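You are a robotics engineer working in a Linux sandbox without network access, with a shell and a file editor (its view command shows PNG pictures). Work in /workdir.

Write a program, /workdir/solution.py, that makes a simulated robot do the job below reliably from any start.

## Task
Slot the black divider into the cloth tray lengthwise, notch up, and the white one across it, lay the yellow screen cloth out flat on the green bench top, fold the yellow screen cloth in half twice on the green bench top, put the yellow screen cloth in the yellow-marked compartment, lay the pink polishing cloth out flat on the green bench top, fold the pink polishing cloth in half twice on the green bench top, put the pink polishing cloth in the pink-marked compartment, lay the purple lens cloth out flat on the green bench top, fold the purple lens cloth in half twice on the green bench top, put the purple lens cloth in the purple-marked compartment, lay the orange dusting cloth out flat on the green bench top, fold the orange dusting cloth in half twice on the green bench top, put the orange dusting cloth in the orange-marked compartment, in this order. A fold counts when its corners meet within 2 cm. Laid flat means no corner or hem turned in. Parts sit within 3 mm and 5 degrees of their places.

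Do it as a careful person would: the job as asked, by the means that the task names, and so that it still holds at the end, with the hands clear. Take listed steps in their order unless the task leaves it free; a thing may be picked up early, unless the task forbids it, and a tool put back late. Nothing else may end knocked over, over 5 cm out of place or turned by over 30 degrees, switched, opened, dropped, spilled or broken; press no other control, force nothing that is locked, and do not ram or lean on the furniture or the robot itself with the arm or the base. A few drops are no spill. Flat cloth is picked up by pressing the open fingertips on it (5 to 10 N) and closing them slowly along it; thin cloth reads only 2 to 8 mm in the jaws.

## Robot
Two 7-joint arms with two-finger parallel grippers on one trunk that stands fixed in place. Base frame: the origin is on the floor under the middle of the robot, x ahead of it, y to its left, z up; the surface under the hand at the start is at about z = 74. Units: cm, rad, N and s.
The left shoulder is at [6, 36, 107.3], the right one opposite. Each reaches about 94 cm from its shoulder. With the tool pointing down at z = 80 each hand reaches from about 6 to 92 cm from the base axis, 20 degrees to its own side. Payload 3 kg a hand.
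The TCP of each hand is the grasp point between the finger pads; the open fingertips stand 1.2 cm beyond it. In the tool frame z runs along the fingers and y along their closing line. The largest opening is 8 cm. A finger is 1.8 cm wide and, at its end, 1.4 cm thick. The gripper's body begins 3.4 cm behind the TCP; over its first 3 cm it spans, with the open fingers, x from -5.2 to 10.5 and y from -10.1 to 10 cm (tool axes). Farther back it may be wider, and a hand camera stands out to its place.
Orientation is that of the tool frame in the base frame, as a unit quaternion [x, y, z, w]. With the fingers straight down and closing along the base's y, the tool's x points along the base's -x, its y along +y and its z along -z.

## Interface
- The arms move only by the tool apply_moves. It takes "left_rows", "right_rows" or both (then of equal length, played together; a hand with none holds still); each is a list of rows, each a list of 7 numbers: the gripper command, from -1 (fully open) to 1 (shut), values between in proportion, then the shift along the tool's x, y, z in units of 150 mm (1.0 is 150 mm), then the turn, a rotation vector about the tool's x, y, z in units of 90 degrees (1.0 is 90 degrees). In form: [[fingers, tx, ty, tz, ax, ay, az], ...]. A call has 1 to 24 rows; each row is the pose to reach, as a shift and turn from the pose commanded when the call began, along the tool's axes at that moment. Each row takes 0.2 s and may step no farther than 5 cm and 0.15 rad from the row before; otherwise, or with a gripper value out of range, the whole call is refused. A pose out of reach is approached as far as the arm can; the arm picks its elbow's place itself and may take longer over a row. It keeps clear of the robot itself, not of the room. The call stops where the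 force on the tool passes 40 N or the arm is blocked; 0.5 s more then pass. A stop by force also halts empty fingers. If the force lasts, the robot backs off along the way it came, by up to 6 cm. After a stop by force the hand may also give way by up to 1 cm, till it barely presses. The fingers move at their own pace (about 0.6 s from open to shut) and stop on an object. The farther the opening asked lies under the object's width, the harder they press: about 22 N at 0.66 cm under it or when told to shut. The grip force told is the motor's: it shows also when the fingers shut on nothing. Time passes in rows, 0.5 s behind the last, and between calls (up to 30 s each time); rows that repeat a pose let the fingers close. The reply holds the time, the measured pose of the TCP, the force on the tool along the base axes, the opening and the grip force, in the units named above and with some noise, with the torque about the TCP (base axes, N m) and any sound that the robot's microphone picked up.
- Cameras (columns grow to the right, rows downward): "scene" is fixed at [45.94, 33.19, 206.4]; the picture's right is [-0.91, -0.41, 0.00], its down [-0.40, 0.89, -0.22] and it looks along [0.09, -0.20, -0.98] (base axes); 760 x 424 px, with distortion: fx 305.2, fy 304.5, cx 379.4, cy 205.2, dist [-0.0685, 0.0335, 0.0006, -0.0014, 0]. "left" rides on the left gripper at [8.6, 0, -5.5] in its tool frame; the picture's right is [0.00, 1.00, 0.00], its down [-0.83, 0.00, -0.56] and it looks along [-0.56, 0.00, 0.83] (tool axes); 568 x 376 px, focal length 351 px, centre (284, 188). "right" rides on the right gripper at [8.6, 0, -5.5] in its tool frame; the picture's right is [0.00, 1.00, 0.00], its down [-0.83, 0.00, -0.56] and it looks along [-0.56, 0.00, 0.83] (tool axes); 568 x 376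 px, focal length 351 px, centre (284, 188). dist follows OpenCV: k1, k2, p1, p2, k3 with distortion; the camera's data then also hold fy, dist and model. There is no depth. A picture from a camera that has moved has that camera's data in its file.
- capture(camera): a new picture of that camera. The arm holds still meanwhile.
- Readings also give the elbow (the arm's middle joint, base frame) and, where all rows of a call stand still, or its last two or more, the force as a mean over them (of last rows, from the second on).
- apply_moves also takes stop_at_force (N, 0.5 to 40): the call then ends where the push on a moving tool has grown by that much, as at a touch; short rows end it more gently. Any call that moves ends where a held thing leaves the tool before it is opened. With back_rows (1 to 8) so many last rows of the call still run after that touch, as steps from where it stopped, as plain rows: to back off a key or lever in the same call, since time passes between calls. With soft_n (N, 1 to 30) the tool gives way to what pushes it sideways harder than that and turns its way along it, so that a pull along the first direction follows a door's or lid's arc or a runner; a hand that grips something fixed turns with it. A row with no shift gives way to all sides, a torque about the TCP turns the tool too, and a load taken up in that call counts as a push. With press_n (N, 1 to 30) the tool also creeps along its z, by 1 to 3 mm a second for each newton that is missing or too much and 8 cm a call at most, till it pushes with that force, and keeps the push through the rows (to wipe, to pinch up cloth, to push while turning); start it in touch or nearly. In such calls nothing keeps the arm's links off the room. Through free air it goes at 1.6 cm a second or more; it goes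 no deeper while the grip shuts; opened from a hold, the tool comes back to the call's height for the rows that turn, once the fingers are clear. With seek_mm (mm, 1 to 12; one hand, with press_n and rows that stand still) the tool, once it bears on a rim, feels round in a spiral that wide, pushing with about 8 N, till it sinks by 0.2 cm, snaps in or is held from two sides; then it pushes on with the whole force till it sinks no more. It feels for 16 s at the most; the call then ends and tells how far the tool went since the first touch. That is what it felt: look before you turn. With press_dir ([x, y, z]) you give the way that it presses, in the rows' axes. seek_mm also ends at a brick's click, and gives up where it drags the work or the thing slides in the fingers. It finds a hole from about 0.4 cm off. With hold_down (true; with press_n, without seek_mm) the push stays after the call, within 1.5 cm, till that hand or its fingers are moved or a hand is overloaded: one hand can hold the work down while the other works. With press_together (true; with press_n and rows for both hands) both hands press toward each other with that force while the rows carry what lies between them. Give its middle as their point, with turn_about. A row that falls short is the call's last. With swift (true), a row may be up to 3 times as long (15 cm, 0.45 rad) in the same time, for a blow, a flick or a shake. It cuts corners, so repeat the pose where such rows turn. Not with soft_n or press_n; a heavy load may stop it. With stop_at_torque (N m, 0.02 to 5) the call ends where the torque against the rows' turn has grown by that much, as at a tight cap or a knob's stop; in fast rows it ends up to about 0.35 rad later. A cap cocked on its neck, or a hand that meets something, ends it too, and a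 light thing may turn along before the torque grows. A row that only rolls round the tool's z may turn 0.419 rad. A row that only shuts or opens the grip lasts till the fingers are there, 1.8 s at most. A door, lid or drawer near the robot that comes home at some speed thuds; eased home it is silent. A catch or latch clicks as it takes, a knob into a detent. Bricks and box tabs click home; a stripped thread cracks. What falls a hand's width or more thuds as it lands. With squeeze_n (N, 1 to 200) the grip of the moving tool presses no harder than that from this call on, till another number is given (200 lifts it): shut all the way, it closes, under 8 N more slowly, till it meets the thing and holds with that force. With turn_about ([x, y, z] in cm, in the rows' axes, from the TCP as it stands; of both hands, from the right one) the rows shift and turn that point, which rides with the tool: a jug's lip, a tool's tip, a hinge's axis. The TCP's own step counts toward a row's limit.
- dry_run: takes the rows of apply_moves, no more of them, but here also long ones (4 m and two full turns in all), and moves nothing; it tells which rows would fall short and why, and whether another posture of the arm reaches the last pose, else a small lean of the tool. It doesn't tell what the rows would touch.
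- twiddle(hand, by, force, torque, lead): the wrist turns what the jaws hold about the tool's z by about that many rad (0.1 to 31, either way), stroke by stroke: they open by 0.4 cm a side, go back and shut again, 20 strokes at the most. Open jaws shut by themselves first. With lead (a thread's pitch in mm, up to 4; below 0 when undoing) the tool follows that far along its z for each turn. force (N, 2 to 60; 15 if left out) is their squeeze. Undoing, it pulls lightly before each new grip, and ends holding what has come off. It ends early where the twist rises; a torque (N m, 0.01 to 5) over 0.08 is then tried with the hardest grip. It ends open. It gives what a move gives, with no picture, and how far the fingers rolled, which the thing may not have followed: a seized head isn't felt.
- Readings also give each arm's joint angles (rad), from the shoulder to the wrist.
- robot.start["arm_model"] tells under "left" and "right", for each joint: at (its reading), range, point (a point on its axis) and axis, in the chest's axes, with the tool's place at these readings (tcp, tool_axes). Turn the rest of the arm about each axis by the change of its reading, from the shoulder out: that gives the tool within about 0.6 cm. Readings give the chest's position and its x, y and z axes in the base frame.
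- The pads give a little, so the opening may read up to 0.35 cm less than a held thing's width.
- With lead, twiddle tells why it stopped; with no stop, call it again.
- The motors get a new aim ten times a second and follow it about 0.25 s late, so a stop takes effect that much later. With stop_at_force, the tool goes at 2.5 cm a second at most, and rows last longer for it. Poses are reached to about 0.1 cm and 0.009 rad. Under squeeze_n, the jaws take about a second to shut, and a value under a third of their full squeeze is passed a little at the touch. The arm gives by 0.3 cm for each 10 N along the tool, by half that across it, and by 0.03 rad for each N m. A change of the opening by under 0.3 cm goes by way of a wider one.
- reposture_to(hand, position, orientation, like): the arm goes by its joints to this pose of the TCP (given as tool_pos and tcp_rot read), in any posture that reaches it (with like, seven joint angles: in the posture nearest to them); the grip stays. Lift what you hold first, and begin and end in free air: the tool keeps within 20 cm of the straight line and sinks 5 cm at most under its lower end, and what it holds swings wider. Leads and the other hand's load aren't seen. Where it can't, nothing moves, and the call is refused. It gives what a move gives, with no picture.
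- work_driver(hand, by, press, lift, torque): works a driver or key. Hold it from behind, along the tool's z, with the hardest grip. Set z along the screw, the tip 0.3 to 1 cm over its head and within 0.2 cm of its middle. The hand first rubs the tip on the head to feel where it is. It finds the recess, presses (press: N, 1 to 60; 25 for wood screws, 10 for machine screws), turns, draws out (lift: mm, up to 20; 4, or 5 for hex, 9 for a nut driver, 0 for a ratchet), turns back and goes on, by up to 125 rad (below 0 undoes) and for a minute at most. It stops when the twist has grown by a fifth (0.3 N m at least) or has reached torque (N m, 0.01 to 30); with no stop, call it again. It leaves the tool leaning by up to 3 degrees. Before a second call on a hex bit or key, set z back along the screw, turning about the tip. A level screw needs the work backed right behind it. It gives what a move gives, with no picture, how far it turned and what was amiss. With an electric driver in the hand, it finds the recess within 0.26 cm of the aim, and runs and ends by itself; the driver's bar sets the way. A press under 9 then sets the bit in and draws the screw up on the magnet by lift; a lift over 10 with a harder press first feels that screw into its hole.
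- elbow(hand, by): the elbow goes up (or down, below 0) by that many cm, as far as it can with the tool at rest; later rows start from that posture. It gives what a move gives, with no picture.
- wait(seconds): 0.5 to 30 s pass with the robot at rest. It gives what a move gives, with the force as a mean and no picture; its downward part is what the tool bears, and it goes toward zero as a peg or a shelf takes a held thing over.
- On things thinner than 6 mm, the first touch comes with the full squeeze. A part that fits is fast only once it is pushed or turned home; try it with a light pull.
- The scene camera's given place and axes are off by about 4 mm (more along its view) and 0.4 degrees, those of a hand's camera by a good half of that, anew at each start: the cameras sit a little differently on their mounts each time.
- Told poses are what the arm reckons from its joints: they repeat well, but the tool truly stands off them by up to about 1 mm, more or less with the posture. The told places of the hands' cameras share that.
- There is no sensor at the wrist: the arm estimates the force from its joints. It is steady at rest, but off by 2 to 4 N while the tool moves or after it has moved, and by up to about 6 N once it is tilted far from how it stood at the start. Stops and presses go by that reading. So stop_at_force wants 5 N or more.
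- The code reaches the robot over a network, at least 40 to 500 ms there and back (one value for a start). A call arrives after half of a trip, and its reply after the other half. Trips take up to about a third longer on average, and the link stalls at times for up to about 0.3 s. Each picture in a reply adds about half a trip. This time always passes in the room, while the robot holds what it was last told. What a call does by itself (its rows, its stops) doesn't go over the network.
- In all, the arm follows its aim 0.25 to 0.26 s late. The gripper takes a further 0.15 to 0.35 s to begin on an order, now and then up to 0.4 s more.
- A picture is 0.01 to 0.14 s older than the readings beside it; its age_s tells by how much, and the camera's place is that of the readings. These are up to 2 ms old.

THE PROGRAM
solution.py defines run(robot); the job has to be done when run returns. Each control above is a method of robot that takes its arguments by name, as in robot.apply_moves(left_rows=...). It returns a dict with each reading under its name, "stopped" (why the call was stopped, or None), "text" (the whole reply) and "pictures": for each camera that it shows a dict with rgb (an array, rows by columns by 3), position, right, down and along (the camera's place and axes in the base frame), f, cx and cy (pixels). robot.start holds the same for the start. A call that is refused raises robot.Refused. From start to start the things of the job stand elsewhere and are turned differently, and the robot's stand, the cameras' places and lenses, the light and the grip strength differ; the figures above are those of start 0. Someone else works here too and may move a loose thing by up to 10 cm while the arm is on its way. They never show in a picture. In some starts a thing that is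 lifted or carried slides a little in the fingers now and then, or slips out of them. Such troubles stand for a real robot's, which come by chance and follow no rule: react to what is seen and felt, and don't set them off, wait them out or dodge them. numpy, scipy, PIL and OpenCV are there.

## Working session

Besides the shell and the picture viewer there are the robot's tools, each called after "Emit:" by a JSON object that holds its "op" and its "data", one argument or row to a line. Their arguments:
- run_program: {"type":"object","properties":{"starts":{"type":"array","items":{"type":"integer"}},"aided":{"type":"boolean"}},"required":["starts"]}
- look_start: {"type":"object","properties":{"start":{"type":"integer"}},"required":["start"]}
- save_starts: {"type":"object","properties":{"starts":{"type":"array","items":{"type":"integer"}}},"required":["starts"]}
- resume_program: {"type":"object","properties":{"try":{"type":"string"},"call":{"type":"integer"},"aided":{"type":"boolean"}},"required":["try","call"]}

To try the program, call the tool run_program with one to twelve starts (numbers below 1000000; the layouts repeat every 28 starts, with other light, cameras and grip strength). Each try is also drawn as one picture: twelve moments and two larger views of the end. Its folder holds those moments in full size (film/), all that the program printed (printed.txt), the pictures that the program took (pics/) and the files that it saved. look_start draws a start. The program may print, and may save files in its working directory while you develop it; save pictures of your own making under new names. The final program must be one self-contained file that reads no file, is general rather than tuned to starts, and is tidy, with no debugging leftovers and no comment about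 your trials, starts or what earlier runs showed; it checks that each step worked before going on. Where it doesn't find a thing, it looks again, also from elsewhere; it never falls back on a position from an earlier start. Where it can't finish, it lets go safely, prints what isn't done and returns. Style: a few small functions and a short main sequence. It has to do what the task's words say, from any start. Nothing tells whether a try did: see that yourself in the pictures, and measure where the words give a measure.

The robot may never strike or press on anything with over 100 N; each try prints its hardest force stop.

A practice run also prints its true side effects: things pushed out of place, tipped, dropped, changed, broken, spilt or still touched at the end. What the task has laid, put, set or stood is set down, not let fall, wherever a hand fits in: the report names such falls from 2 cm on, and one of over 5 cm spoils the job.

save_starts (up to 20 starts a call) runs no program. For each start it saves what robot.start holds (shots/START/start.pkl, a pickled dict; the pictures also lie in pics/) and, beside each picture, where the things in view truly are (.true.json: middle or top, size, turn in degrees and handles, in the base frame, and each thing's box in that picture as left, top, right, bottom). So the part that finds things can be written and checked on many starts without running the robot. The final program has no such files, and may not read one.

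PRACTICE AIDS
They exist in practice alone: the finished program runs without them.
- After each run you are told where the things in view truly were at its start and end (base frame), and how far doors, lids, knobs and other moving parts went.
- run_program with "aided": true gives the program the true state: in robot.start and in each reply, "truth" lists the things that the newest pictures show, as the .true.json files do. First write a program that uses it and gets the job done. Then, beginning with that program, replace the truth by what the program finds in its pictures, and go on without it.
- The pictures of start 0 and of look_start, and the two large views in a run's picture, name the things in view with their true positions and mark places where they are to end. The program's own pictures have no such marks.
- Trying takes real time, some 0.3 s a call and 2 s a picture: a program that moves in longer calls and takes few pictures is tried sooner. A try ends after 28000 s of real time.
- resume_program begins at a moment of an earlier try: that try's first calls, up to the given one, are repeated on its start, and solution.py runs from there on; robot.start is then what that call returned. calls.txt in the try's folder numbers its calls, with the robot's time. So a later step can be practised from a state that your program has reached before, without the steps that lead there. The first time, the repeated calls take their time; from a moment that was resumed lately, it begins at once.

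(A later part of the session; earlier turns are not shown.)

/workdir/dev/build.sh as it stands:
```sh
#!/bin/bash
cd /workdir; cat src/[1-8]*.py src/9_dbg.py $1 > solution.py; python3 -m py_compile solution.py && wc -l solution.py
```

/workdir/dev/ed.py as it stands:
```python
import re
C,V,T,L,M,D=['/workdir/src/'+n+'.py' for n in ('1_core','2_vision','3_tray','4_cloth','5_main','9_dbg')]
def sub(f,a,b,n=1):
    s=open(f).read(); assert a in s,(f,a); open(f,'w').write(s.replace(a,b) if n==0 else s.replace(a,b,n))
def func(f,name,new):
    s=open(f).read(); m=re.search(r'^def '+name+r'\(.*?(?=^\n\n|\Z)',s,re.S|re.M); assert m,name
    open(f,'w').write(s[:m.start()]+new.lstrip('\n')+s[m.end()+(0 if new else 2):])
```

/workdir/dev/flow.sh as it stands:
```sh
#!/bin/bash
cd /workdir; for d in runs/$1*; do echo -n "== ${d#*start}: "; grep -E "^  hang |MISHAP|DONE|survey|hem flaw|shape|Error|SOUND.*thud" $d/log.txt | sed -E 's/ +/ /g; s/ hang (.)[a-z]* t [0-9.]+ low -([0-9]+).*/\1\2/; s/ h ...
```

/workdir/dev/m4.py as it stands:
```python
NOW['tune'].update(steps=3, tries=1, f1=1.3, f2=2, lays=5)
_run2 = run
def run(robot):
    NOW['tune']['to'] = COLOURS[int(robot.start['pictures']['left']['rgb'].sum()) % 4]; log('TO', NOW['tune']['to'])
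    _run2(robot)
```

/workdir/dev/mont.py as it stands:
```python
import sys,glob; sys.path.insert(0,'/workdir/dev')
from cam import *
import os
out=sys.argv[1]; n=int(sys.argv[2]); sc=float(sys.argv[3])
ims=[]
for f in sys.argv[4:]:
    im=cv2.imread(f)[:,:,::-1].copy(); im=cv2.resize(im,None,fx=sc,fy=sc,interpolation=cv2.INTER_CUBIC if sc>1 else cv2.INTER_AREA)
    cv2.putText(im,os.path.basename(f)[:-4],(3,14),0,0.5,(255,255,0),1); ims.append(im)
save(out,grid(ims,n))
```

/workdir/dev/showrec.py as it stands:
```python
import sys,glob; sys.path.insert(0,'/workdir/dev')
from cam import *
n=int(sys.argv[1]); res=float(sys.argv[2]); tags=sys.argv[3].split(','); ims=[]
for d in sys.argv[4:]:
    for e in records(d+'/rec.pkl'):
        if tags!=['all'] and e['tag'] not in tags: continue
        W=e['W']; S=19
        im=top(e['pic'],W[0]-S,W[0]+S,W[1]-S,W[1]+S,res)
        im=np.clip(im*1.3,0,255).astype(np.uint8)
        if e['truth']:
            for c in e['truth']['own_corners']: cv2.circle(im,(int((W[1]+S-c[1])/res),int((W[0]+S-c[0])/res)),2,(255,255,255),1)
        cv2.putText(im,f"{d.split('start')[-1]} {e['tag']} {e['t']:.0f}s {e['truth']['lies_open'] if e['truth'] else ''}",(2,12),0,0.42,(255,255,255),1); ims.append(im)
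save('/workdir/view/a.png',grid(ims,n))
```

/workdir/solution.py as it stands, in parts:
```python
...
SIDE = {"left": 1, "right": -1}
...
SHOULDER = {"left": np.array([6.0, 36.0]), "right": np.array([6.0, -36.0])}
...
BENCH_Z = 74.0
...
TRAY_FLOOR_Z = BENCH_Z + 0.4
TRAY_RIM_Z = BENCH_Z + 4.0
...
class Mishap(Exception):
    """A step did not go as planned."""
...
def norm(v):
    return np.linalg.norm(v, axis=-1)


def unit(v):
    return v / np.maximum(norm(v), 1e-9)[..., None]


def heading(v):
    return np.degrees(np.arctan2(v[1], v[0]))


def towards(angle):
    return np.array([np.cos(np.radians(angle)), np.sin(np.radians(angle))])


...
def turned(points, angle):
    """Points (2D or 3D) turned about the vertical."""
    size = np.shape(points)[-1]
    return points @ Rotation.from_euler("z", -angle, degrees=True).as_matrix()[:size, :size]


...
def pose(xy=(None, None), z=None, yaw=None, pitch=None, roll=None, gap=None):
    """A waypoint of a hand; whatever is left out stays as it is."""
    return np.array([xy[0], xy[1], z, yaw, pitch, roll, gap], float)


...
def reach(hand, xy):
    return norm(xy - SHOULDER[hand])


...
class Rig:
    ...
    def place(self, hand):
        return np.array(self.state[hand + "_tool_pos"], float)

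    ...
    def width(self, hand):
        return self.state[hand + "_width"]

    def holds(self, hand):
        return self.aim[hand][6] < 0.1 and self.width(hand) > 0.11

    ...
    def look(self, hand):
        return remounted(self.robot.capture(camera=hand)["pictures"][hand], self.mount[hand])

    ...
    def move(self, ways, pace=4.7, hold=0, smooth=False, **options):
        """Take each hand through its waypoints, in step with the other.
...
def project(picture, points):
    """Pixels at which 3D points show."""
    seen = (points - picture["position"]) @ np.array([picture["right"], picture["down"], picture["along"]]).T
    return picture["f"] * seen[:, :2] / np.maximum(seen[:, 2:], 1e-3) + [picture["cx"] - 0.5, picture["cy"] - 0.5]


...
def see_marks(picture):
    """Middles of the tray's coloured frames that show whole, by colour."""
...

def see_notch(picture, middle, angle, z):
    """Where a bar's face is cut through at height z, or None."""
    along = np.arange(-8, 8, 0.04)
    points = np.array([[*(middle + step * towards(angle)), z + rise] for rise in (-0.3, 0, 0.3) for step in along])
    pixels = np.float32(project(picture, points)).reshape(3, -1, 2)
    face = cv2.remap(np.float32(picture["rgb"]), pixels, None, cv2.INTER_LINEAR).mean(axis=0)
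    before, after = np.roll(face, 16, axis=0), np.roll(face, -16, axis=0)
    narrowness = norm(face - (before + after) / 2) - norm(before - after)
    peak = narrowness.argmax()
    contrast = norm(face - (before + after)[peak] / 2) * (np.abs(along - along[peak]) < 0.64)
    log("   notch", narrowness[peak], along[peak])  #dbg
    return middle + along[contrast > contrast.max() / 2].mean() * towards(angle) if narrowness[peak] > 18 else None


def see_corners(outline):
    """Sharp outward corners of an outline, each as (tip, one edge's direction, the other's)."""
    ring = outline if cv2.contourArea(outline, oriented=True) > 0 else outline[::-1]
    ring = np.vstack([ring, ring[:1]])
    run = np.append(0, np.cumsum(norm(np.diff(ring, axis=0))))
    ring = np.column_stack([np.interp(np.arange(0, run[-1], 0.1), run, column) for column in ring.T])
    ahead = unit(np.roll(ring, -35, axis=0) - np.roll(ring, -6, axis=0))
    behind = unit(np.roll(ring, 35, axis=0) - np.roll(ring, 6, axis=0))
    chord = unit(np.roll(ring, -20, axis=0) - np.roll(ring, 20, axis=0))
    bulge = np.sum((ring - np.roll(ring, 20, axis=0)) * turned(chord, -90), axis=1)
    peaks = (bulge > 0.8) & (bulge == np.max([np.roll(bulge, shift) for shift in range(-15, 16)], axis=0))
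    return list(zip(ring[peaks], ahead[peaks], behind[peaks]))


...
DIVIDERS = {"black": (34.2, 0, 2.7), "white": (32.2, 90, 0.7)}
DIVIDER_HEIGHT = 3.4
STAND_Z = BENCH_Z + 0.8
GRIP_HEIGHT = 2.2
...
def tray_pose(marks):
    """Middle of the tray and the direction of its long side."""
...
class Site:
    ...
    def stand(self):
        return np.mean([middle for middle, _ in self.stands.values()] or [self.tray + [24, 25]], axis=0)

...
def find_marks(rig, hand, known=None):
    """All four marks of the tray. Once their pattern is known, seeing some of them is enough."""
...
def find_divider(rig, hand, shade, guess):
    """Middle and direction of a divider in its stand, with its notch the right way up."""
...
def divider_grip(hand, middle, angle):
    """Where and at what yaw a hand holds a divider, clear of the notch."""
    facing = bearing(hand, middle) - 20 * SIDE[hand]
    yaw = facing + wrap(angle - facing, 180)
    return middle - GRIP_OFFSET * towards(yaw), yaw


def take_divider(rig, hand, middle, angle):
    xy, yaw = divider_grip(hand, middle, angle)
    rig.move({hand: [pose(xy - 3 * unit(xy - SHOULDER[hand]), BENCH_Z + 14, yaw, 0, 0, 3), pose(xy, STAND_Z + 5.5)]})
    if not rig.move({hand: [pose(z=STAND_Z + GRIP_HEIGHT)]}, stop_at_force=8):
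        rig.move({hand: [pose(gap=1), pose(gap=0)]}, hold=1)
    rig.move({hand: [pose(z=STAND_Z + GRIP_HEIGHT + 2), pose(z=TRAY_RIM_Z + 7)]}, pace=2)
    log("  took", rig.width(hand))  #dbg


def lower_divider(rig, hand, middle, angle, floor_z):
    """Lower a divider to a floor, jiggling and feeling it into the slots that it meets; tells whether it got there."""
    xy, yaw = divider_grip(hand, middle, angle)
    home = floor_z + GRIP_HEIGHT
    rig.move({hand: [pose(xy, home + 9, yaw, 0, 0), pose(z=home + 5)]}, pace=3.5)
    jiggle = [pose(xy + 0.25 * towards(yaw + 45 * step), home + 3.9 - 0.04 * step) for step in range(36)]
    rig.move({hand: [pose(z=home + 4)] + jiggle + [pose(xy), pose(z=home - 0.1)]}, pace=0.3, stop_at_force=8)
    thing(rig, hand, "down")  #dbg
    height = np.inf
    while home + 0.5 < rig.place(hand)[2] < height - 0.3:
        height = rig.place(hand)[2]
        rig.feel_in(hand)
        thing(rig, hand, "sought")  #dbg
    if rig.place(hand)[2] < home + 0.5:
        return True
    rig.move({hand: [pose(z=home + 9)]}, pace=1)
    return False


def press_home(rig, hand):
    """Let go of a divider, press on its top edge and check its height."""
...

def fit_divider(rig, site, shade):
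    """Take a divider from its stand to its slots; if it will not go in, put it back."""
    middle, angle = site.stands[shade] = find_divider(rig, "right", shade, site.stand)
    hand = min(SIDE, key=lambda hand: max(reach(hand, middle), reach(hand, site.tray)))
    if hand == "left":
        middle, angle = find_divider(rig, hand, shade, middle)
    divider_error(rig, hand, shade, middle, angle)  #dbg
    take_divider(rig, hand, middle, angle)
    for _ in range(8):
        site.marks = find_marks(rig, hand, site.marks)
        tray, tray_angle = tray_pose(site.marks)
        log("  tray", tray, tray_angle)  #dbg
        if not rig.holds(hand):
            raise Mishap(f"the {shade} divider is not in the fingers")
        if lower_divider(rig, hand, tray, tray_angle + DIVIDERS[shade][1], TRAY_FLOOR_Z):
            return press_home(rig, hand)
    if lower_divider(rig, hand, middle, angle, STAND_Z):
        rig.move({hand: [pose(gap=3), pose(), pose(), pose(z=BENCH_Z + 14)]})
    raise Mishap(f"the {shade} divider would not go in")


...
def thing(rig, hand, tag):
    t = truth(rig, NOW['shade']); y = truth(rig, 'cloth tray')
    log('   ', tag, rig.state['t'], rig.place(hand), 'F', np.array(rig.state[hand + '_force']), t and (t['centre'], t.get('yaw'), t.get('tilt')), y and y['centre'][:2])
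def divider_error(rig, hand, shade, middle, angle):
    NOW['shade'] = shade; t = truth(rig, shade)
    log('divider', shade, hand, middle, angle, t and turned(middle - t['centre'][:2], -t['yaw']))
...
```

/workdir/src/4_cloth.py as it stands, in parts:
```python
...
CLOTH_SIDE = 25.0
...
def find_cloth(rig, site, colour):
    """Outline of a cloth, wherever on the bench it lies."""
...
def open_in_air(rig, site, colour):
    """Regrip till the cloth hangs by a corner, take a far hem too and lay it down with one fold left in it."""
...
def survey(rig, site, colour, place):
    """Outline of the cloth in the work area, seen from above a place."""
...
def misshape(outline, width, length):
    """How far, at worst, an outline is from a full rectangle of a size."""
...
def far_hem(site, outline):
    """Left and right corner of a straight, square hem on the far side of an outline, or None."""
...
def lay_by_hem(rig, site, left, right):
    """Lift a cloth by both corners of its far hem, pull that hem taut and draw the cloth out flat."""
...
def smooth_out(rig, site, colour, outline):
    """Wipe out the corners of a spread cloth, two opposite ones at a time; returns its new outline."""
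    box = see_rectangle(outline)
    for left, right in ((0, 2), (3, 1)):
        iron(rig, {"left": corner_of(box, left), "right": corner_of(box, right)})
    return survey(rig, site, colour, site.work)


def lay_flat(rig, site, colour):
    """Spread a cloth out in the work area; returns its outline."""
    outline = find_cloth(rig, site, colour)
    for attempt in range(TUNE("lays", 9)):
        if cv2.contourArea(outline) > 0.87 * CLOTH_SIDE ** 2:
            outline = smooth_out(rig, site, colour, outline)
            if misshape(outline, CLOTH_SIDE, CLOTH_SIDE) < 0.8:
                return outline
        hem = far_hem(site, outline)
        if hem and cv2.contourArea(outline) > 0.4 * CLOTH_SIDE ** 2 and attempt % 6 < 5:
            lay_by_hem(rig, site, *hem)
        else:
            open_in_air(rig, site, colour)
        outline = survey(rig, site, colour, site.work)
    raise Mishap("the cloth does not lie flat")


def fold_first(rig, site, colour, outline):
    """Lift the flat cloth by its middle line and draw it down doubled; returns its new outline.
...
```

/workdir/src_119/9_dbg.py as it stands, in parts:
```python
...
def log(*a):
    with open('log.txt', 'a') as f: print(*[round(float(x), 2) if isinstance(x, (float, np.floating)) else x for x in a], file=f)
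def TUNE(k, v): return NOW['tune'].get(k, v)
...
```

```bash
cd /workdir && bash dev/flow.sh 110 | cut -c1-330; bash dev/flow.sh 108 | cut -c1-300; python3 dev/showrec.py 11 0.27 lay runs/110_start13{2,5,6,8,9} runs/110_start140 runs/108*
```

```text
== 132: DONE black 117.3 DONE white 196.4 h16.3 l30  lay@278 a313 d34.7 h34.2 l25 r29  lay@380 a349 d26.7 h4.4  lay@432 a523 d33.2 h0.5  lay@471 a611 d35.9  lay@513 a620 d35.9 b0.21r0.21  f1@553 a311 d25.2 b0.16r0.17  f2@607 a158 d2.8  f2@627 a160 d2.8 b0.77r0.63  f2@644 a159 d2.8  f2@662 a149 d3.  f2@673 a133 d3.5  f2@684 a133 
== 133: DONE black 122.5 DONE white 166.3 h17.4 l14 r17 l31  lay@312 a304 d34.8 h4.3  lay@354 a281 d34.1 h8.6  lay@395 a293 d32.1 h4.8  lay@433 a302 d31.3 h12.8 l25 l26 r30  lay@576 a304 d33.4 MISHAP 576.2  the cloth does not lie flat 
== 134: DONE black 105.2 MISHAP 440.9  the white divider would not go in 
== 135: DONE black 157.9 DONE white 219.2 h17.2 l27 r31  lay@334 a383 d35.3 h0.7  lay@372 a372 d33.8 h2.1  lay@408 a385 d34. h4.0  lay@453 a612 d35.  lay@501 a625 d35.7 b0.35r0.23  f1@540 a316 d25.4 b0.27r0.23 MISHAP 603.1  the cloth is not in the fingers 
== 136: DONE black 116.9 DONE white 156.3 h16.5 l28 r30  lay@262 a281 d34.3 h7.1  lay@301 a610 d35.4  lay@342 a617 d35.9 b0.23r0.54  f1@375 a323 d25.8 b0.43r0.38  f2@421 a168 d3.2  f2@442 a168 d3.2 b0.98r0.79  f2@456 a168 d3.2  f2@473 a168 d3.3  f2@483 a167 d3.2  f2@493 a167 d3.2 MISHAP 499.8  the cloth will not slide 
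== 137: DONE black 134.6 MISHAP 431.9  the white divider would not go in 
== 138: DONE black 107.5 DONE white 153.0 h16.5 l27 r32  lay@244 a291 d32.9 h30.1 l23 r30  lay@347 a329 d32.3 h3.2  lay@385 a614 d35.1  lay@423 a631 d35.6 b0.23r0.29  f1@455 a322 d25.4 b0.36r0.28  f2@498 a153 d1.2  f2@519 a154 d1.2 b0.35r0.24  f2@534 a154 d1.2  f2@552 a138 d1.7  f2@563 a132 d1.6  f2@573 a127 d1.7 MISHAP 581.1  t
== 139: DONE black 142.8 DONE white 204.7 h16.6 l30  lay@289 a397 d35.2 h5.8  lay@330 a523 d34. h0.9  lay@384 a623 d35.7  lay@433 a631 d35.9 b0.34r0.24  f1@472 a321 d25.3 b0.32r0.22  f2@528 a164 d1.1  f2@553 a164 d1. b0.47r0.33  f2@567 a163 d1.  f2@582 a121 d1.1  f2@595 a116 d1.2  f2@607 a112 d1.1 MISHAP 614.6  the cloth will no
== 140: DONE black 114.5 DONE white 155.5 h16.1 l26 r32  lay@264 a297 d34.4 h3.3  lay@305 a620 d35.8  lay@347 a629 d35.6 b0.47r0.29  f1@381 a321 d25.7 b0.60r0.44  f2@434 a162 d1.7  f2@453 a163 d1.6 b0.58r0.41  f2@466 a162 d1.6  f2@484 a131 d2.3  f2@496 a127 d2.  f2@506 a123 d2. MISHAP 513.9  the cloth will not slide 
== 141: DONE black 110.6 DONE white 153.6 h17.0 l27 r30  lay@253 a359 d34.8 h28.4 l26 r32  lay@362 a288 d27.9 h2.6  lay@404 a547 d34.8  lay@444 a537 d31. b0.55r0.71 h0.8  lay@479 a529 d30.5 h2.7  lay@520 a621 d35.5 MISHAP 520.4  the cloth does not lie flat 
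== 142: DONE black 121.2 MISHAP 151.2  the white divider is not in the fingers 
== 143: DONE black 116.9 DONE white 160.3 h16.3 l30  lay@235 a284 d32.7 h12.5 l26 r30  lay@331 a288 d27.5 h5.4  lay@366 a263 d27.6 h8.3  lay@407 a377 d25.1 h9.1 l19 r31  lay@520 a269 d29.1 MISHAP 520.6  the cloth does not lie flat 
== 124: DONE black 122.6 DONE white 199.7 h16.8 l25 r31  lay@317 a318 d34.8 h25.3 l24 r30  lay@423 a367 d32.8 h0.9  lay@477 a597 d35.3  lay@521 a614 d35.7 b0.14r0.33  f1@558 a315 d25.3 b0.35r0.29 MISHAP 608.9  the cloth is not in the fingers 
== 125: DONE black 107.9 DONE white 164.9 h16.2 l28 r33 r34 MISHAP 277.1  the cloth is not in the fingers 
== 126: DONE black 139.4 DONE white 217.2 h17.2 l27 r30  lay@328 a363 d33.6 h29.6 l24 r21 l33  lay@491 a351 d34.4 h4.9  lay@534 a494 d34.3 h0.9  lay@587 a605 d35.2  lay@633 a619 d35.4 b1.47r1.01 h4.7  lay@688 a591 d34.8 MISHAP 688.4  the cloth does not lie flat 
== 127: DONE black 168.1 DONE white 225.6 h16.2 l28 r30  lay@352 a279 d34.1 h6.5  lay@392 a571 d34.2  lay@434 a596 d35.8 b0.47r0.67 h1.4  lay@472 a547 d34.6  lay@515 a588 d35.8 b0.38r0.75 h1.2  lay@552 a601 d35.4  lay@591 a613 d36. b0.15r0.41  f1@627 a317 d25.4 b0.27r0.21 MISHAP 675.2  the cloth is 
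== 128: DONE black 103.5 DONE white 144.9 h16.5 l15 r29  lay@234 a311 d29.4 h4.1  lay@267 a304 d29.1 h2.9  lay@308 a611 d35.3  lay@345 a616 d35.5 b0.38r0.22  f1@381 a315 d25.3 b0.32r0.22  f2@447 a167 d1.9 b0.68r0.57  f2@472 a164 d1.9 b0.64r0.53  in@540 a122 d16.5 b0.48r3.67 MISHAP 540.0  the cloth d
== 129: DONE black 117.9 DONE white 158.1 h15.7 l26 r31  lay@273 a316 d33.3 h6.4  lay@316 a591 d35.1  lay@359 a609 d35.6 b0.45r0.69  f1@393 a313 d25.2 b0.39r0.40  f2@466 a154 d2.5 b0.90r0.98  f2@492 a155 d2.3 b1.13r1.11 MISHAP 546.3  the four corners cannot be taken together 
== 130: DONE black 112.7 DONE white 154.3 h16.8 l30  lay@226 a218 d30.1 h8.9 l32 l32  lay@312 a380 d32.3 h2.7  lay@353 a587 d34.  lay@396 a621 d34.7 b0.42r0.34  f1@431 a318 d26.1 b0.70r0.66 MISHAP 490.1  the cloth is not in the fingers 
== 131: DONE black 114.5 DONE white 235.1 h16.4 l27 l27 r29  lay@375 a316 d33. h5.3  lay@407 a322 d32.5 h28.0 l26 l26 r29  lay@529 a295 d30.2 h8.2  lay@565 a268 d28.3 h6.8  lay@604 a315 d24.5 MISHAP 604.1  the cloth does not lie flat 
== 145: DONE black 113.6 DONE white 170.8 h17.6 l29 l29 l29  lay@289 a228 d30.8 h5.2 l28 r30  lay@388 a275 d32.4 h4.4  lay@428 a579 d34.2  lay@468 a603 d35.4 b0.35r0.46  f1@503 a311 d25.2 b0.39r0.30  f2@574 a157 d1.3 b0.29r0.22  f2@599 a160 d1.3 b0.40r0.30  in@639 a199 d19.9 b1.44r2.33 MISHAP 639.6 
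== 147: DONE black 126.0 MISHAP 145.8  the white divider is not in the fingers 
== 148: DONE black 123.5 DONE white 167.4 h17.0 l17 r30  lay@277 a298 d30.6 h1.9  lay@323 a617 d35.4  lay@366 a622 d35.7 b0.19r0.38  f1@404 a317 d25.4 b0.20r0.16  f2@483 a151 d3.9 b1.02r1.21  f2@508 a159 d4.1 b1.38r1.24  in@570 a214 d18.4 b2.67r3.51 MISHAP 570.9  the cloth does not lie folded in its
== 151: DONE black 106.6 DONE white 145.6 h16.5 l29  lay@214 a236 d33. h7.8 l26 r29  lay@314 a413 d33.7 h4.2  lay@355 a603 d34.9  lay@392 a615 d35.6 b0.27r0.34  f1@426 a319 d25.3 b0.34r0.22  f2@494 a161 d1. b0.39r0.25  f2@521 a164 d1. b0.39r0.29  in@557 a186 d17.1 b1.77r3.46 MISHAP 557.8  the cloth 
```

View /workdir/view/a.png

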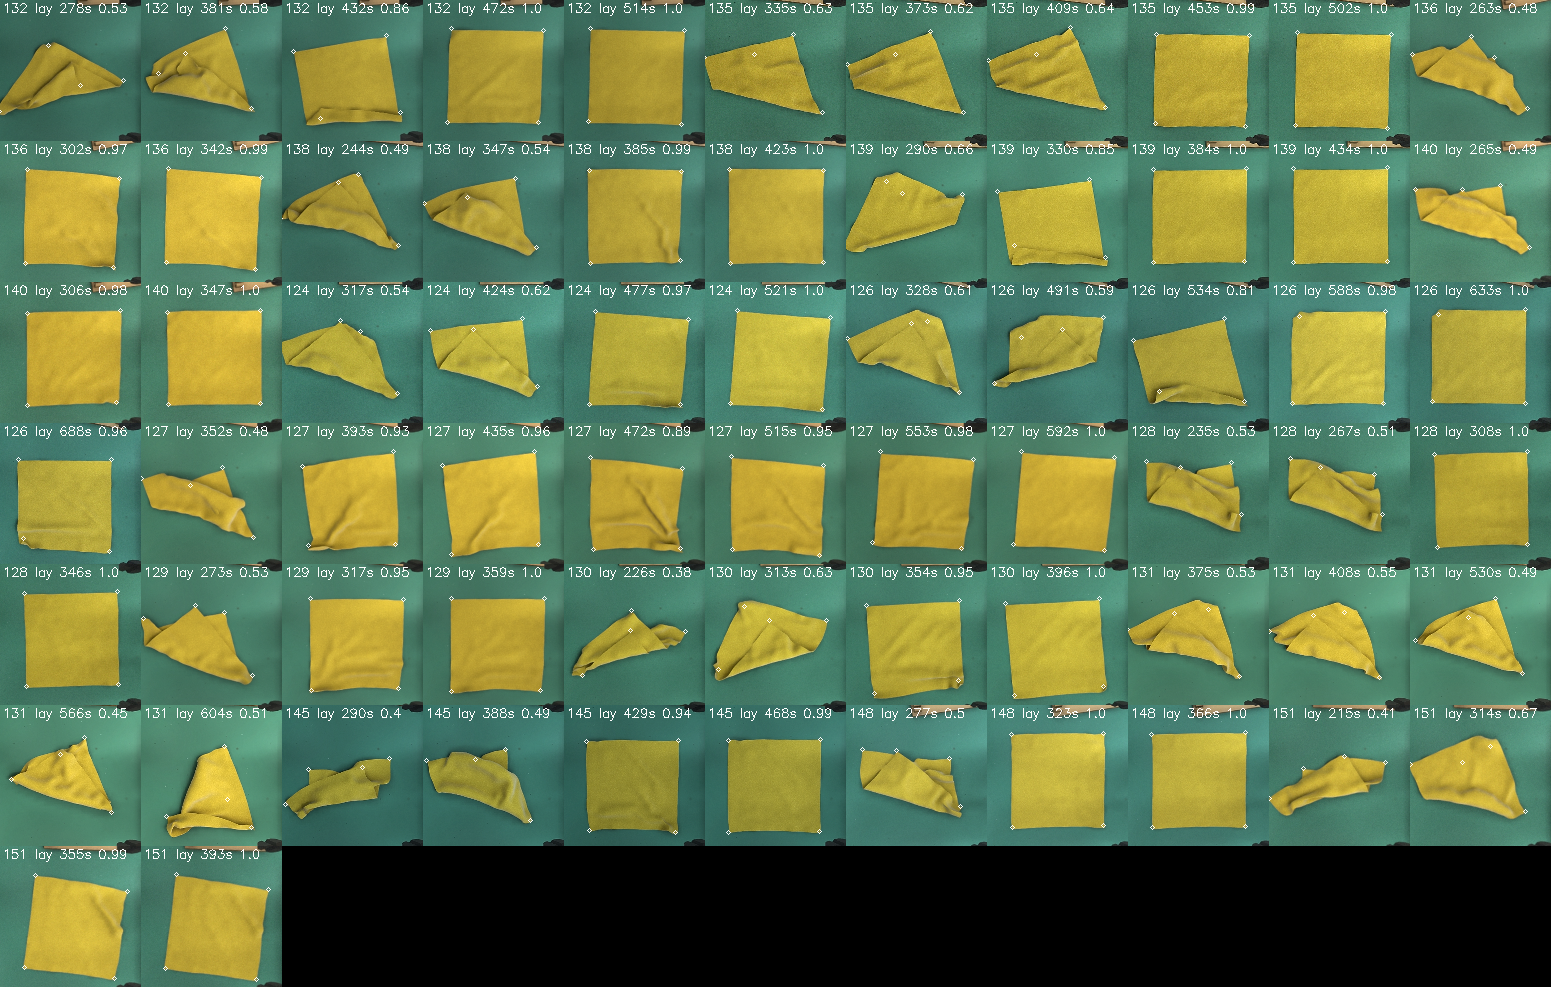

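```bash
cd /workdir && for s in 134 137 142; do echo == $s; grep -h "^divider\|took\|  tray\|down\|sought\|seek\|pressed\|SOUND\|MISHAP" runs/110_start$s/log.txt | head -12 | cut -c1-190; done
```

```text
== 134
divider black right [68.78 -6.68] 79.57 [-0.06 -0.34]
  took 0.35
  tray [ 44.89 -30.89] -0.04
    down 88.5 [ 42.73 -31.17  80.  ] F [-0.3 -0.9  1.3] ([44.8, -31.2, 79.5], 180.0, 1) [45.0, -31.0]
   seek 98.4 [ 42.96 -31.34  76.63] stopped in row 2 (right hand): it sank and bears again, or is held from two sides; the commanded pose is now the measured one ['stopped in row 2 (right ha
    sought 98.4 [ 42.96 -31.34  76.63] F [1.2 0.2 3. ] ([45.0, -31.4, 76.1], 178.0, 0) [45.0, -31.0]
    pressed True 0.06 103.4 [ 42.92 -31.38  79.06] F [0.  1.5 2.8] ([45.0, -31.4, 76.1], 178.0, 0) [45.0, -31.0]
divider white right [73.88 -7.62] 79.61 [-0.07 -0.03]
  took 0.35
  tray [ 44.87 -30.87] 0.0
    down 130.8 [ 44.81 -33.21  79.86] F [ 0.4  0.4 -0.8] ([44.8, -31.1, 79.4], -90.0, 0) [45.0, -31.0]
   seek 140.6 [ 45.09 -33.29  78.16] stopped in row 2 (right hand): it sank and bears again, or is held from two sides; the commanded pose is now the measured one ['stopped in row 2 (right h
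== 137
divider black right [69.08 -3.63] 89.21 [ 0.13 -0.02]
  took 0.36
  tray [ 44.97 -31.17] 0.05
    down 104.6 [ 42.7  -31.18  79.47] F [ 0.5 -2.3  0.6] ([45.2, -31.3, 79.0], 179.0, 1) [45.2, -31.0]
   seek 126.4 [ 42.82 -31.15  76.53] None []
    sought 126.4 [ 42.82 -31.15  76.53] F [-7.3  0.5  6.5] ([45.3, -31.3, 76.1], 179.0, 0) [45.2, -30.8]
    pressed True 0.07 132.6 [ 42.9  -31.18  79.07] F [-1.2 -0.4  0.2] ([45.3, -31.3, 76.1], 179.0, 0) [45.2, -30.8]
divider white right [74.54 -3.7 ] 89.43 [0.1  0.24]
  took 0.36
  tray [ 45.19 -30.99] 0.4
    down 167.3 [ 45.04 -33.13  79.43] F [ 2.1  1.7 -2.1] ([45.0, -31.0, 78.9], -90.0, 2) [45.2, -31.0]
   seek 186.7 [ 44.95 -33.11  78.28] None []
== 142
divider black left [68.65  4.41] 98.78 [-0.12 -0.03]
  took 0.35
  tray [ 44.96 -25.93] 0.33
    down 114.4 [ 42.77 -25.93  76.58] F [-0.2  0.8  1.9] ([45.0, -26.0, 76.1], 0.0, 0) [45.0, -26.0]
    pressed True 0.03 119.4 [ 42.76 -26.03  79.03] F [0.7 1.8 1.5] ([45.0, -26.0, 76.1], 0.0, 0) [45.0, -26.0]
divider white left [73.84  5.18] 99.01 [0.02 0.04]
  took 0.35
  tray [ 44.95 -25.96] 0.28
MISHAP 151.2 ('white',) the white divider is not in the fingers
```

```bash
cd /workdir && python3 - <<'P'
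import glob,re
for d in sorted(glob.glob('runs/108*')+glob.glob('runs/110*')):
    out=d[-3:]+' '
    for l in open(d+'/log.txt'):
        if l.startswith('divider'): out+=' | '+l.split()[1][0]+l.split()[2][0]+' '+re.sub(r' +',' ',l[l.rfind('['):].strip()); n=0
        elif l.startswith('  tray') and n<2:
            v=[float(x) for x in re.findall(r'-?\d+\.?\d*',l)]; out+=' T(%.2f %.2f %.1f)'%(v[0]-45,(v[1]+1+2.5)%5-2.5,v[2]); n+=1
        elif (l.startswith('    down') or l.startswith('    sought')) and n<2: out+=' '+l.split()[0][0]+'%.1f'%(float(re.findall(r'-?\d+\.?\d*',l)[3])-76.6)
    print(out)
P
ls runs/110_start134/pics | grep png | sed -n 14,24p
```

```text
124  | br [-0.12 -0.19] T(-0.13 0.09 -0.1) d3.3 s0.0 | wr [-0.14 -0.09] T(-0.17 0.02 -0.1) d3.3 s1.6 s1.6 T(-0.21 -0.09 -0.2)
125  | br [-0. 0.06] T(0.16 0.01 0.3) d0.1 | wr [0.01 0.18] T(0.19 -0.01 0.3) d2.7 s-0.0
126  | bl [-0.12 0.1 ] T(-0.02 0.04 -0.0) d-0.0 | wl [-0.07 0.08] T(-0.26 0.04 0.1) d2.8 s0.0
127  | bl [ 0.34 -0.19] T(-0.22 -0.18 0.1) d2.0 s2.0 T(-0.26 -0.19 0.0) | wl [0.32 0.13] T(-0.25 -0.16 0.0) d0.1
128  | br [-0.08 -0.06] T(0.08 0.08 -0.1) d2.9 s-0.1 | wr [0.02 0.27] T(0.00 0.02 -0.1) d-0.0
129  | br [-0.19 -0.16] T(0.01 0.17 -0.0) d0.1 | wr [-0.23 0.02] T(-0.26 0.27 -0.1) d0.0
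130  | br [-0.11 -0.21] T(-0.06 0.09 -0.2) d3.2 s1.8 s-0.1 | wr [-0.03 -0.1 ] T(-0.20 0.11 -0.1) d0.1
131  | br [-0. 0.01] T(0.09 -0.08 -0.1) d3.0 s-0.1 | wr [-0. 0.18] T(0.23 -0.14 -0.1) d3.0 s1.6 s1.6 T(-0.12 -0.22 0.3)
145  | br [ 0.17 -0.06] T(-0.02 -0.16 0.2) d3.2 s1.4 s0.1 | wr [0.16 0.22] T(0.04 -0.15 0.3) d2.7 s-0.1
147  | br [-0.16 -0.08] T(-0.06 0.13 -0.2) d2.8 s0.0 | wr [-0.07 0.1 ] T(-0.47 0.08 -0.3)
148  | br [ 0.12 -0.17] T(-0.06 -0.12 0.0) d2.8 s-0.1 | wr [0.19 0. ] T(-0.07 -0.10 0.1) d-0.0
151  | br [-0.11 -0.14] T(-0.03 0.01 -0.0) d0.0 | wr [-0.06 -0.05] T(-0.20 0.10 0.0) d3.1 s-0.1
132  | br [ 0.03 -0.11] T(-0.10 -0.02 0.1) d0.1 | wr [0.02 0.01] T(-0.13 -0.03 0.2) d3.2 s1.6 s1.5 T(-0.28 0.02 -0.4)
133  | br [ 0.02 -0.04] T(-0.07 0.00 -0.1) d3.1 s0.0 | wr [0.03 0.08] T(-0.16 -0.01 -0.0) d-0.1
134  | br [-0.06 -0.34] T(-0.11 0.11 -0.0) d3.4 s0.0 | wr [-0.07 -0.03] T(-0.13 0.13 0.0) d3.3 s1.6 s1.6 T(-0.05 0.05 0.2)
135  | bl [-0.07 -0.07] T(-0.11 0.15 -0.1) d0.1 | wl [-0.08 -0.01] T(-0.09 0.31 -0.1) d0.0
136  | br [-0.03 0.02] T(0.04 0.07 0.0) d2.8 s-0.0 | wr [-0. 0.09] T(-0.44 -0.23 -0.7) d0.0
137  | br [ 0.13 -0.02] T(-0.03 -0.17 0.1) d2.9 s-0.1 | wr [0.1 0.24] T(0.19 0.01 0.4) d2.8 s1.7 s1.6 T(-0.21 -0.34 0.2)
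138  | br [-0.22 -0.09] T(0.02 0.10 0.0) d0.1 | wr [-0.13 0.03] T(-0.11 0.22 -0.0) d2.6 s-0.0
139  | bl [ 0.11 -0.19] T(-0.18 -0.22 0.1) d3.2 s0.0 | wl [0.11 0.03] T(-0.32 -0.14 0.1) d0.0
140  | br [ 0.01 -0.05] T(-0.05 -0.04 -0.1) d2.5 s0.0 | wr [0.05 0.07] T(-0.08 -0.15 -0.1) d0.0
141  | br [-0.12 -0.03] T(0.05 0.16 0.1) d0.0 | wr [-0.16 0.2 ] T(0.03 0.28 0.1) d-0.1
142  | bl [-0.12 -0.03] T(-0.04 0.07 0.3) d-0.0 | wl [0.02 0.04] T(-0.05 0.04 0.3)
143  | br [-0.18 -0.05] T(-0.07 0.10 -0.3) d3.5 s2.0 s0.1 | wr [-0.09 0.02] T(-0.05 0.10 -0.3) d3.1 s1.8 s0.0
033_right.png
035_left.png
048_right.png
050_right.png
059_right.png
070_right.png
072_right.png
080_right.png
091_right.png
100_right.png
111_right.png
```

```bash
cd /workdir && python3 dev/mont.py view/a.png 3 1 runs/110_start134/pics/0{59,70,80}_right.png runs/118*/pics/$(ls runs/118*/pics | grep png | tail -2 | head -1) runs/118*/pics/$(ls runs/118*/pics | grep png | tail -1)
```

```text
(no output)
```

View /workdir/view/a.png

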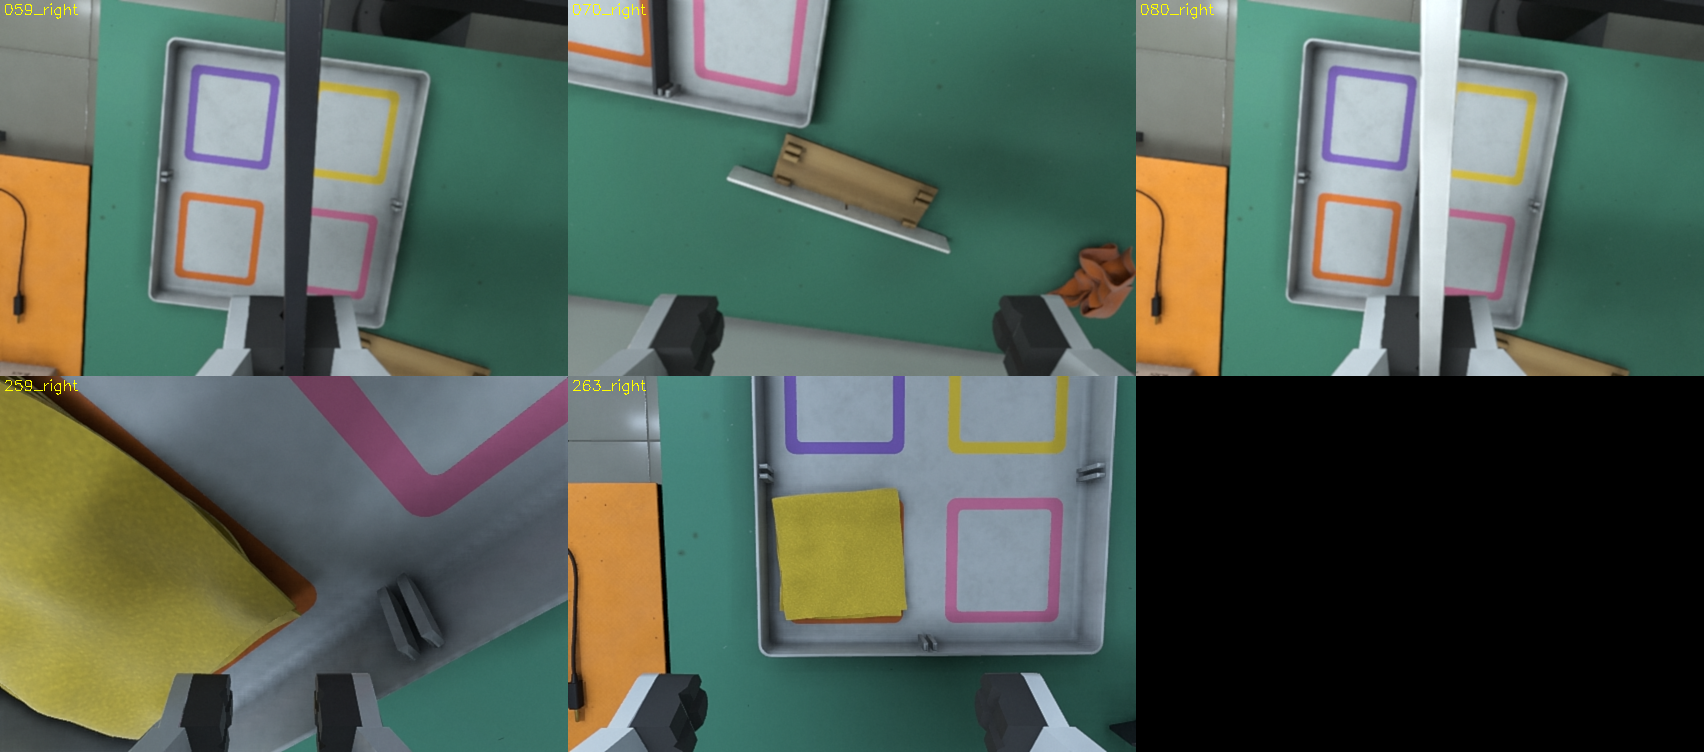

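```bash
cd /workdir && python3 - <<'P'
exec(open('dev/ed.py').read())
sub(V,'''def see_corners(outline):''','''def see_dark_line(picture, place, angle, z):
    """Where the middle of a black bar crosses the line that runs through a place at an angle."""
    run = np.arange(-13, 13, 0.04)
    value = colours_along(picture, place + run[:, None] * towards(angle), z).max(axis=1)
    dark = (value < (value.min() + np.median(value)) / 2) & (np.abs(run - run[value.argmin()]) < 1.5)
    return place + run[dark].mean() * towards(angle) if value.min() < 0.6 * np.median(value) else None


def see_corners(outline):''')
sub(V,'''def see_notch(picture''','''def colours_along(picture, places, z):
    """The colours that show at a row of places, about height z."""
    points = np.array([[*xy, z + rise] for rise in (-0.3, 0, 0.3) for xy in places])
    pixels = np.float32(project(picture, points)).reshape(3, -1, 2)
    return cv2.remap(np.float32(picture["rgb"]), pixels, None, cv2.INTER_LINEAR, borderMode=cv2.BORDER_REPLICATE).mean(axis=0)


def see_notch(picture''')
sub(V,'''    points = np.array([[*(middle + step * towards(angle)), z + rise] for rise in (-0.3, 0, 0.3) for step in along])
    pixels = np.float32(project(picture, points)).reshape(3, -1, 2)
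    face = cv2.remap(np.float32(picture["rgb"]), pixels, None, cv2.INTER_LINEAR).mean(axis=0)
''','''    face = colours_along(picture, middle + along[:, None] * towards(angle), z)
''')
func(T,'take_divider','''
def take_divider(rig, hand, middle, angle, floor_z):
    xy, yaw = divider_grip(hand, middle, angle)
    rig.move({hand: [pose(xy - 3 * unit(xy - SHOULDER[hand]), BENCH_Z + 14, yaw, 0, 0, 3), pose(xy, floor_z + 5.5)]})
    if not rig.move({hand: [pose(z=floor_z + GRIP_HEIGHT)]}, stop_at_force=8):
        rig.move({hand: [pose(gap=1), pose(gap=0)]}, hold=1)
    rig.move({hand: [pose(z=floor_z + GRIP_HEIGHT + 2), pose(z=TRAY_RIM_Z + 6)]}, pace=2)
    log("  took", rig.width(hand))  #dbg
''')
sub(T,'''    jiggle = [pose(xy + 0.25 * towards(yaw + 45 * step), home + 3.9 - 0.04 * step) for step in range(36)]
    rig.move({hand: [pose(z=home + 4)] + jiggle + [pose(xy), pose(z=home - 0.1)]}, pace=0.3, stop_at_force=8)
    thing(rig, hand, "down")  #dbg
''','''    if not rig.holds(hand):
        raise Mishap("the divider is not in the fingers")
    jiggle = [pose(xy + turned([0.3, 0.12] * towards(45 * step), yaw), home + 3.9 - 0.04 * step) for step in range(36)]
    if rig.move({hand: [pose(z=home + 4)] + jiggle + [pose(xy), pose(z=home - 0.1)]}, pace=0.3, stop_at_force=8):
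        rig.move({hand: [pose(xy + (rig.place(hand)[:2] - xy) @ towards(yaw) * towards(yaw))]})
    thing(rig, hand, "down")  #dbg
''')
sub(T,'pose(xy, home + 9, yaw, 0, 0)','pose(xy, home + 7.5, yaw, 0, 0)')
func(T,'fit_divider','''
def slot_in(rig, site, hand, shade):
    """Set the divider that a hand holds into the tray; if it will not go in, put it back in its stand."""
    for _ in range(4):
        tray, angle = tray_pose(site.marks)
        log("  tray", tray, angle)  #dbg
        if lower_divider(rig, hand, tray, angle + DIVIDERS[shade][1], TRAY_FLOOR_Z):
            return press_home(rig, hand)
        site.marks = find_marks(rig, hand, site.marks)
    if lower_divider(rig, hand, *site.stands[shade], STAND_Z):
        rig.move({hand: [pose(gap=3), pose(), pose(), pose(z=BENCH_Z + 14)]})
    raise Mishap(f"the {shade} divider would not go in")


def beside_slots(rig, site):
    """Middle and direction of the black divider if an end of it has missed its slot, else None."""
    site.marks = find_marks(rig, "right", site.marks)
    picture, (tray, angle) = rig.look("right"), tray_pose(site.marks)
    slots = [tray + run * towards(angle) for run in (-14, 14)]
    ends = [see_dark_line(picture, slot, angle + 90, TRAY_FLOOR_Z + DIVIDER_HEIGHT / 2) for slot in slots]
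    if any(end is None for end in ends):
        raise Mishap("the black divider does not show in the tray")
    log("  seat", turned(np.subtract(ends, slots), -angle)[:, 1])  #dbg
    return (np.mean(ends, axis=0), heading(ends[1] - ends[0])) if norm(np.subtract(ends, slots)).max() > 0.4 else None


def fit_divider(rig, site, shade):
    """Take a divider from its stand to its slots. The white one only goes down if both are in place."""
    hand = min(SIDE, key=lambda hand: max(reach(hand, site.stands[shade][0]), reach(hand, site.tray)))
    site.marks = find_marks(rig, hand, site.marks)
    site.stands[shade] = find_divider(rig, hand, shade, site.stands[shade][0])
    divider_error(rig, hand, shade, *site.stands[shade])  #dbg
    take_divider(rig, hand, *site.stands[shade], STAND_Z)
    for _ in range(5):
        slot_in(rig, site, hand, shade)
        hand, astray = "right", shade == "black" and beside_slots(rig, site)
        if not astray:
            return
        take_divider(rig, hand, *astray, TRAY_FLOOR_Z)
    slot_in(rig, site, hand, shade)
''')
P
bash dev/build.sh; python3 - <<'P'
import sys,json,glob,cv2,numpy as np,os
sys.path.insert(0,'/workdir/dev'); os.chdir('/tmp'); exec(open('/workdir/solution.py').read()); os.chdir('/workdir')
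def load(f):
    j=json.load(open(f[:-4]+'.json')); j={k:(np.array(v) if isinstance(v,list) else v) for k,v in j.items()}; j['rgb']=cv2.imread(f)[:,:,::-1].copy(); return j
for d in ['runs/108_start128','runs/108_start145','runs/108_start148','runs/108_start151','runs/110_start134','runs/110_start137','runs/110_start132','runs/110_start139']:
    out=[]
    for f in sorted(glob.glob(d+'/pics/*right.png'))[14:]:
        p=load(f); m=see_marks(p)
        if len(m)==4:
            tray,a=tray_pose(m); s=[tray+r*towards(a) for r in(-14,14)]; e=[see_dark_line(p,x,a+90,76.1) for x in s]
            out.append((f[-13:-10],[None if x is None else round(float(turned(x-y,-a)[1]),2) for x,y in zip(e,s)]))
    print(d[-3:],out[-4:])
print({s:[round(t['centre'][1]+31) for t in json.load(open(glob.glob(f'shots/{s}/pics/*scene.true.json')[0])) if t['name']=='cloth tray'] for s in range(28) if glob.glob(f'shots/{s}/pics/*scene.true.json')})
P
```

```text
1380 solution.py
128 [('250', [0.6, 0.74])]
145 [('289', [0.48, 0.56])]
148 [('237', [0.62, 0.64])]
151 [('264', [0.58, 0.64])]
134 []
137 []
132 [('292', [0.58, 0.76])]
139 [('253', [0.6, 0.66])]Traceback (most recent call last):
  File "<stdin>", line 13, in <module>
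TypeError: string indices must be integers, not 'str'
```

```bash
cd /workdir && cat > dev/ld.py <<'P'
import sys,json,glob,cv2,numpy as np,os,pickle
sys.path.insert(0,'/workdir/dev'); os.chdir('/tmp'); exec(open('/workdir/solution.py').read()); os.chdir('/workdir'); log=lambda *a:0
def load(f):
    j=json.load(open(f[:-4]+'.json')); j={k:(np.array(v) if isinstance(v,list) else v) for k,v in j.items()}; j['rgb']=cv2.imread(f)[:,:,::-1].copy(); return j
P
python3 - <<'P'
exec(open('/workdir/dev/ld.py').read())
for f in ['runs/108_start128/pics/250_right.png','runs/110_start139/pics/253_right.png','runs/108_start145/pics/289_right.png']:
    p=load(f); tray,a=tray_pose(see_marks(p)); run=np.arange(-1.6,2.5,.2)
    for r in (-14,14): print(colours_along(p,tray+r*towards(a)+run[:,None]*towards(a+90),76.1).max(1).astype(int))
o={}
for s in range(28):
    g=glob.glob(f'shots/{s}/pics/*scene.true.json')
    if g:
        j=json.load(open(g[0])); j=j if isinstance(j,list) else [v for v in j.values() if isinstance(v,list)][0]
        o.setdefault([round(t['centre'][1]+31) for t in j if t['name']=='cloth tray'][0],[]).append(s)
print(o)
P
```

```text
[132 131 130 127 127 125 119  96  69  59  59  65  67  78  86  95 105 109 113 126 138]
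[123 120 118 112 104  99  95  76  53  49  42  40  45  50  61  74  82  92 100 107 116]
[145 144 138 138 139 136 131  92  67  66  67  70  76  84  94 104 113 123 138 156 162]
[128 124 122 118 115 115 117  89  58  53  56  56  61  69  76  84  93 101 114 123 132]
[165 165 163 155 154 155 161  91  83  78  89  90  96 107 119 130 131 136 143 160 170]
[151 150 148 143 138 138 144  90  62  59  60  64  67  74  87  97 108 122 131 139 142]
{0: [0, 1, 3, 4, 5, 6, 9, 11, 12, 13, 17, 18, 19, 20, 22, 24, 25, 26], 5: [2, 10, 14, 15], -10: [7, 8, 16, 21], 10: [23, 27]}
```

```bash
cd /workdir && python3 - <<'P'
exec(open('dev/ed.py').read())
func(V,'see_dark_line','''
def see_dark_line(picture, place, angle, z):
    """Where a black bar, seen from above, crosses a line through a place. Its sharp edge tells it from its shadow."""
    run = np.arange(-13, 13, 0.04)
    value = colours_along(picture, place + run[:, None] * towards(angle), z).max(axis=1)
    fall = (np.roll(value, 4) - np.roll(value, -4)) * (np.abs(run - run[value.argmin()]) < 1.2)
    edge = np.abs(fall).argmax()
    return place + (run[edge] + 0.22 * np.sign(fall[edge])) * towards(angle) if value.min() < 0.65 * np.median(value) else None
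''')
sub(T,'for run in (-14, 14)]','for run in (-15, 15)]')
func(L,'lay_flat','''
def lay_flat(rig, site, colour):
    """Spread a cloth out in the work area; returns its outline."""
    outline, hem_lifts = find_cloth(rig, site, colour), 0
    for _ in range(TUNE("lays", 12)):
        hem = far_hem(site, outline)
        hem_lifts = hem_lifts + 1 if hem and cv2.contourArea(outline) > 0.4 * CLOTH_SIDE ** 2 and hem_lifts < 4 else 0
        if hem_lifts:
            lay_by_hem(rig, site, *hem)
        else:
            open_in_air(rig, site, colour)
        outline = survey(rig, site, colour, site.work)
        if cv2.contourArea(outline) > 0.9 * CLOTH_SIDE ** 2:
            outline = smooth_out(rig, site, colour, outline)
            if misshape(outline, CLOTH_SIDE, CLOTH_SIDE) < 0.8:
                return outline
    raise Mishap("the cloth does not lie flat")
''')
P
sed -i 's/lays=5/lays=6/' dev/m4.py; bash dev/build.sh; python3 - <<'P'
exec(open('/workdir/dev/ld.py').read())
for f in ['runs/108_start128/pics/250_right.png','runs/110_start139/pics/253_right.png','runs/108_start145/pics/289_right.png','runs/108_start148/pics/237_right.png','runs/108_start151/pics/264_right.png','runs/110_start132/pics/292_right.png']:
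    p=load(f); tray,a=tray_pose(see_marks(p)); s=[tray+r*towards(a) for r in(-15,15)]; e=[see_dark_line(p,x,a+90,76.1) for x in s]
    print([None if x is None else round(float(turned(x-y,-a)[1]),2) for x,y in zip(e,s)],end=' ')
P
bash dev/build.sh dev/m4.py
```

```text
1382 solution.py
[0.06, 0.02] [-0.02, 0.06] [-0.02, 0.06] [0.02, -0.02] [-0.06, 0.06] [-0.02, 0.1] 1387 solution.py
```

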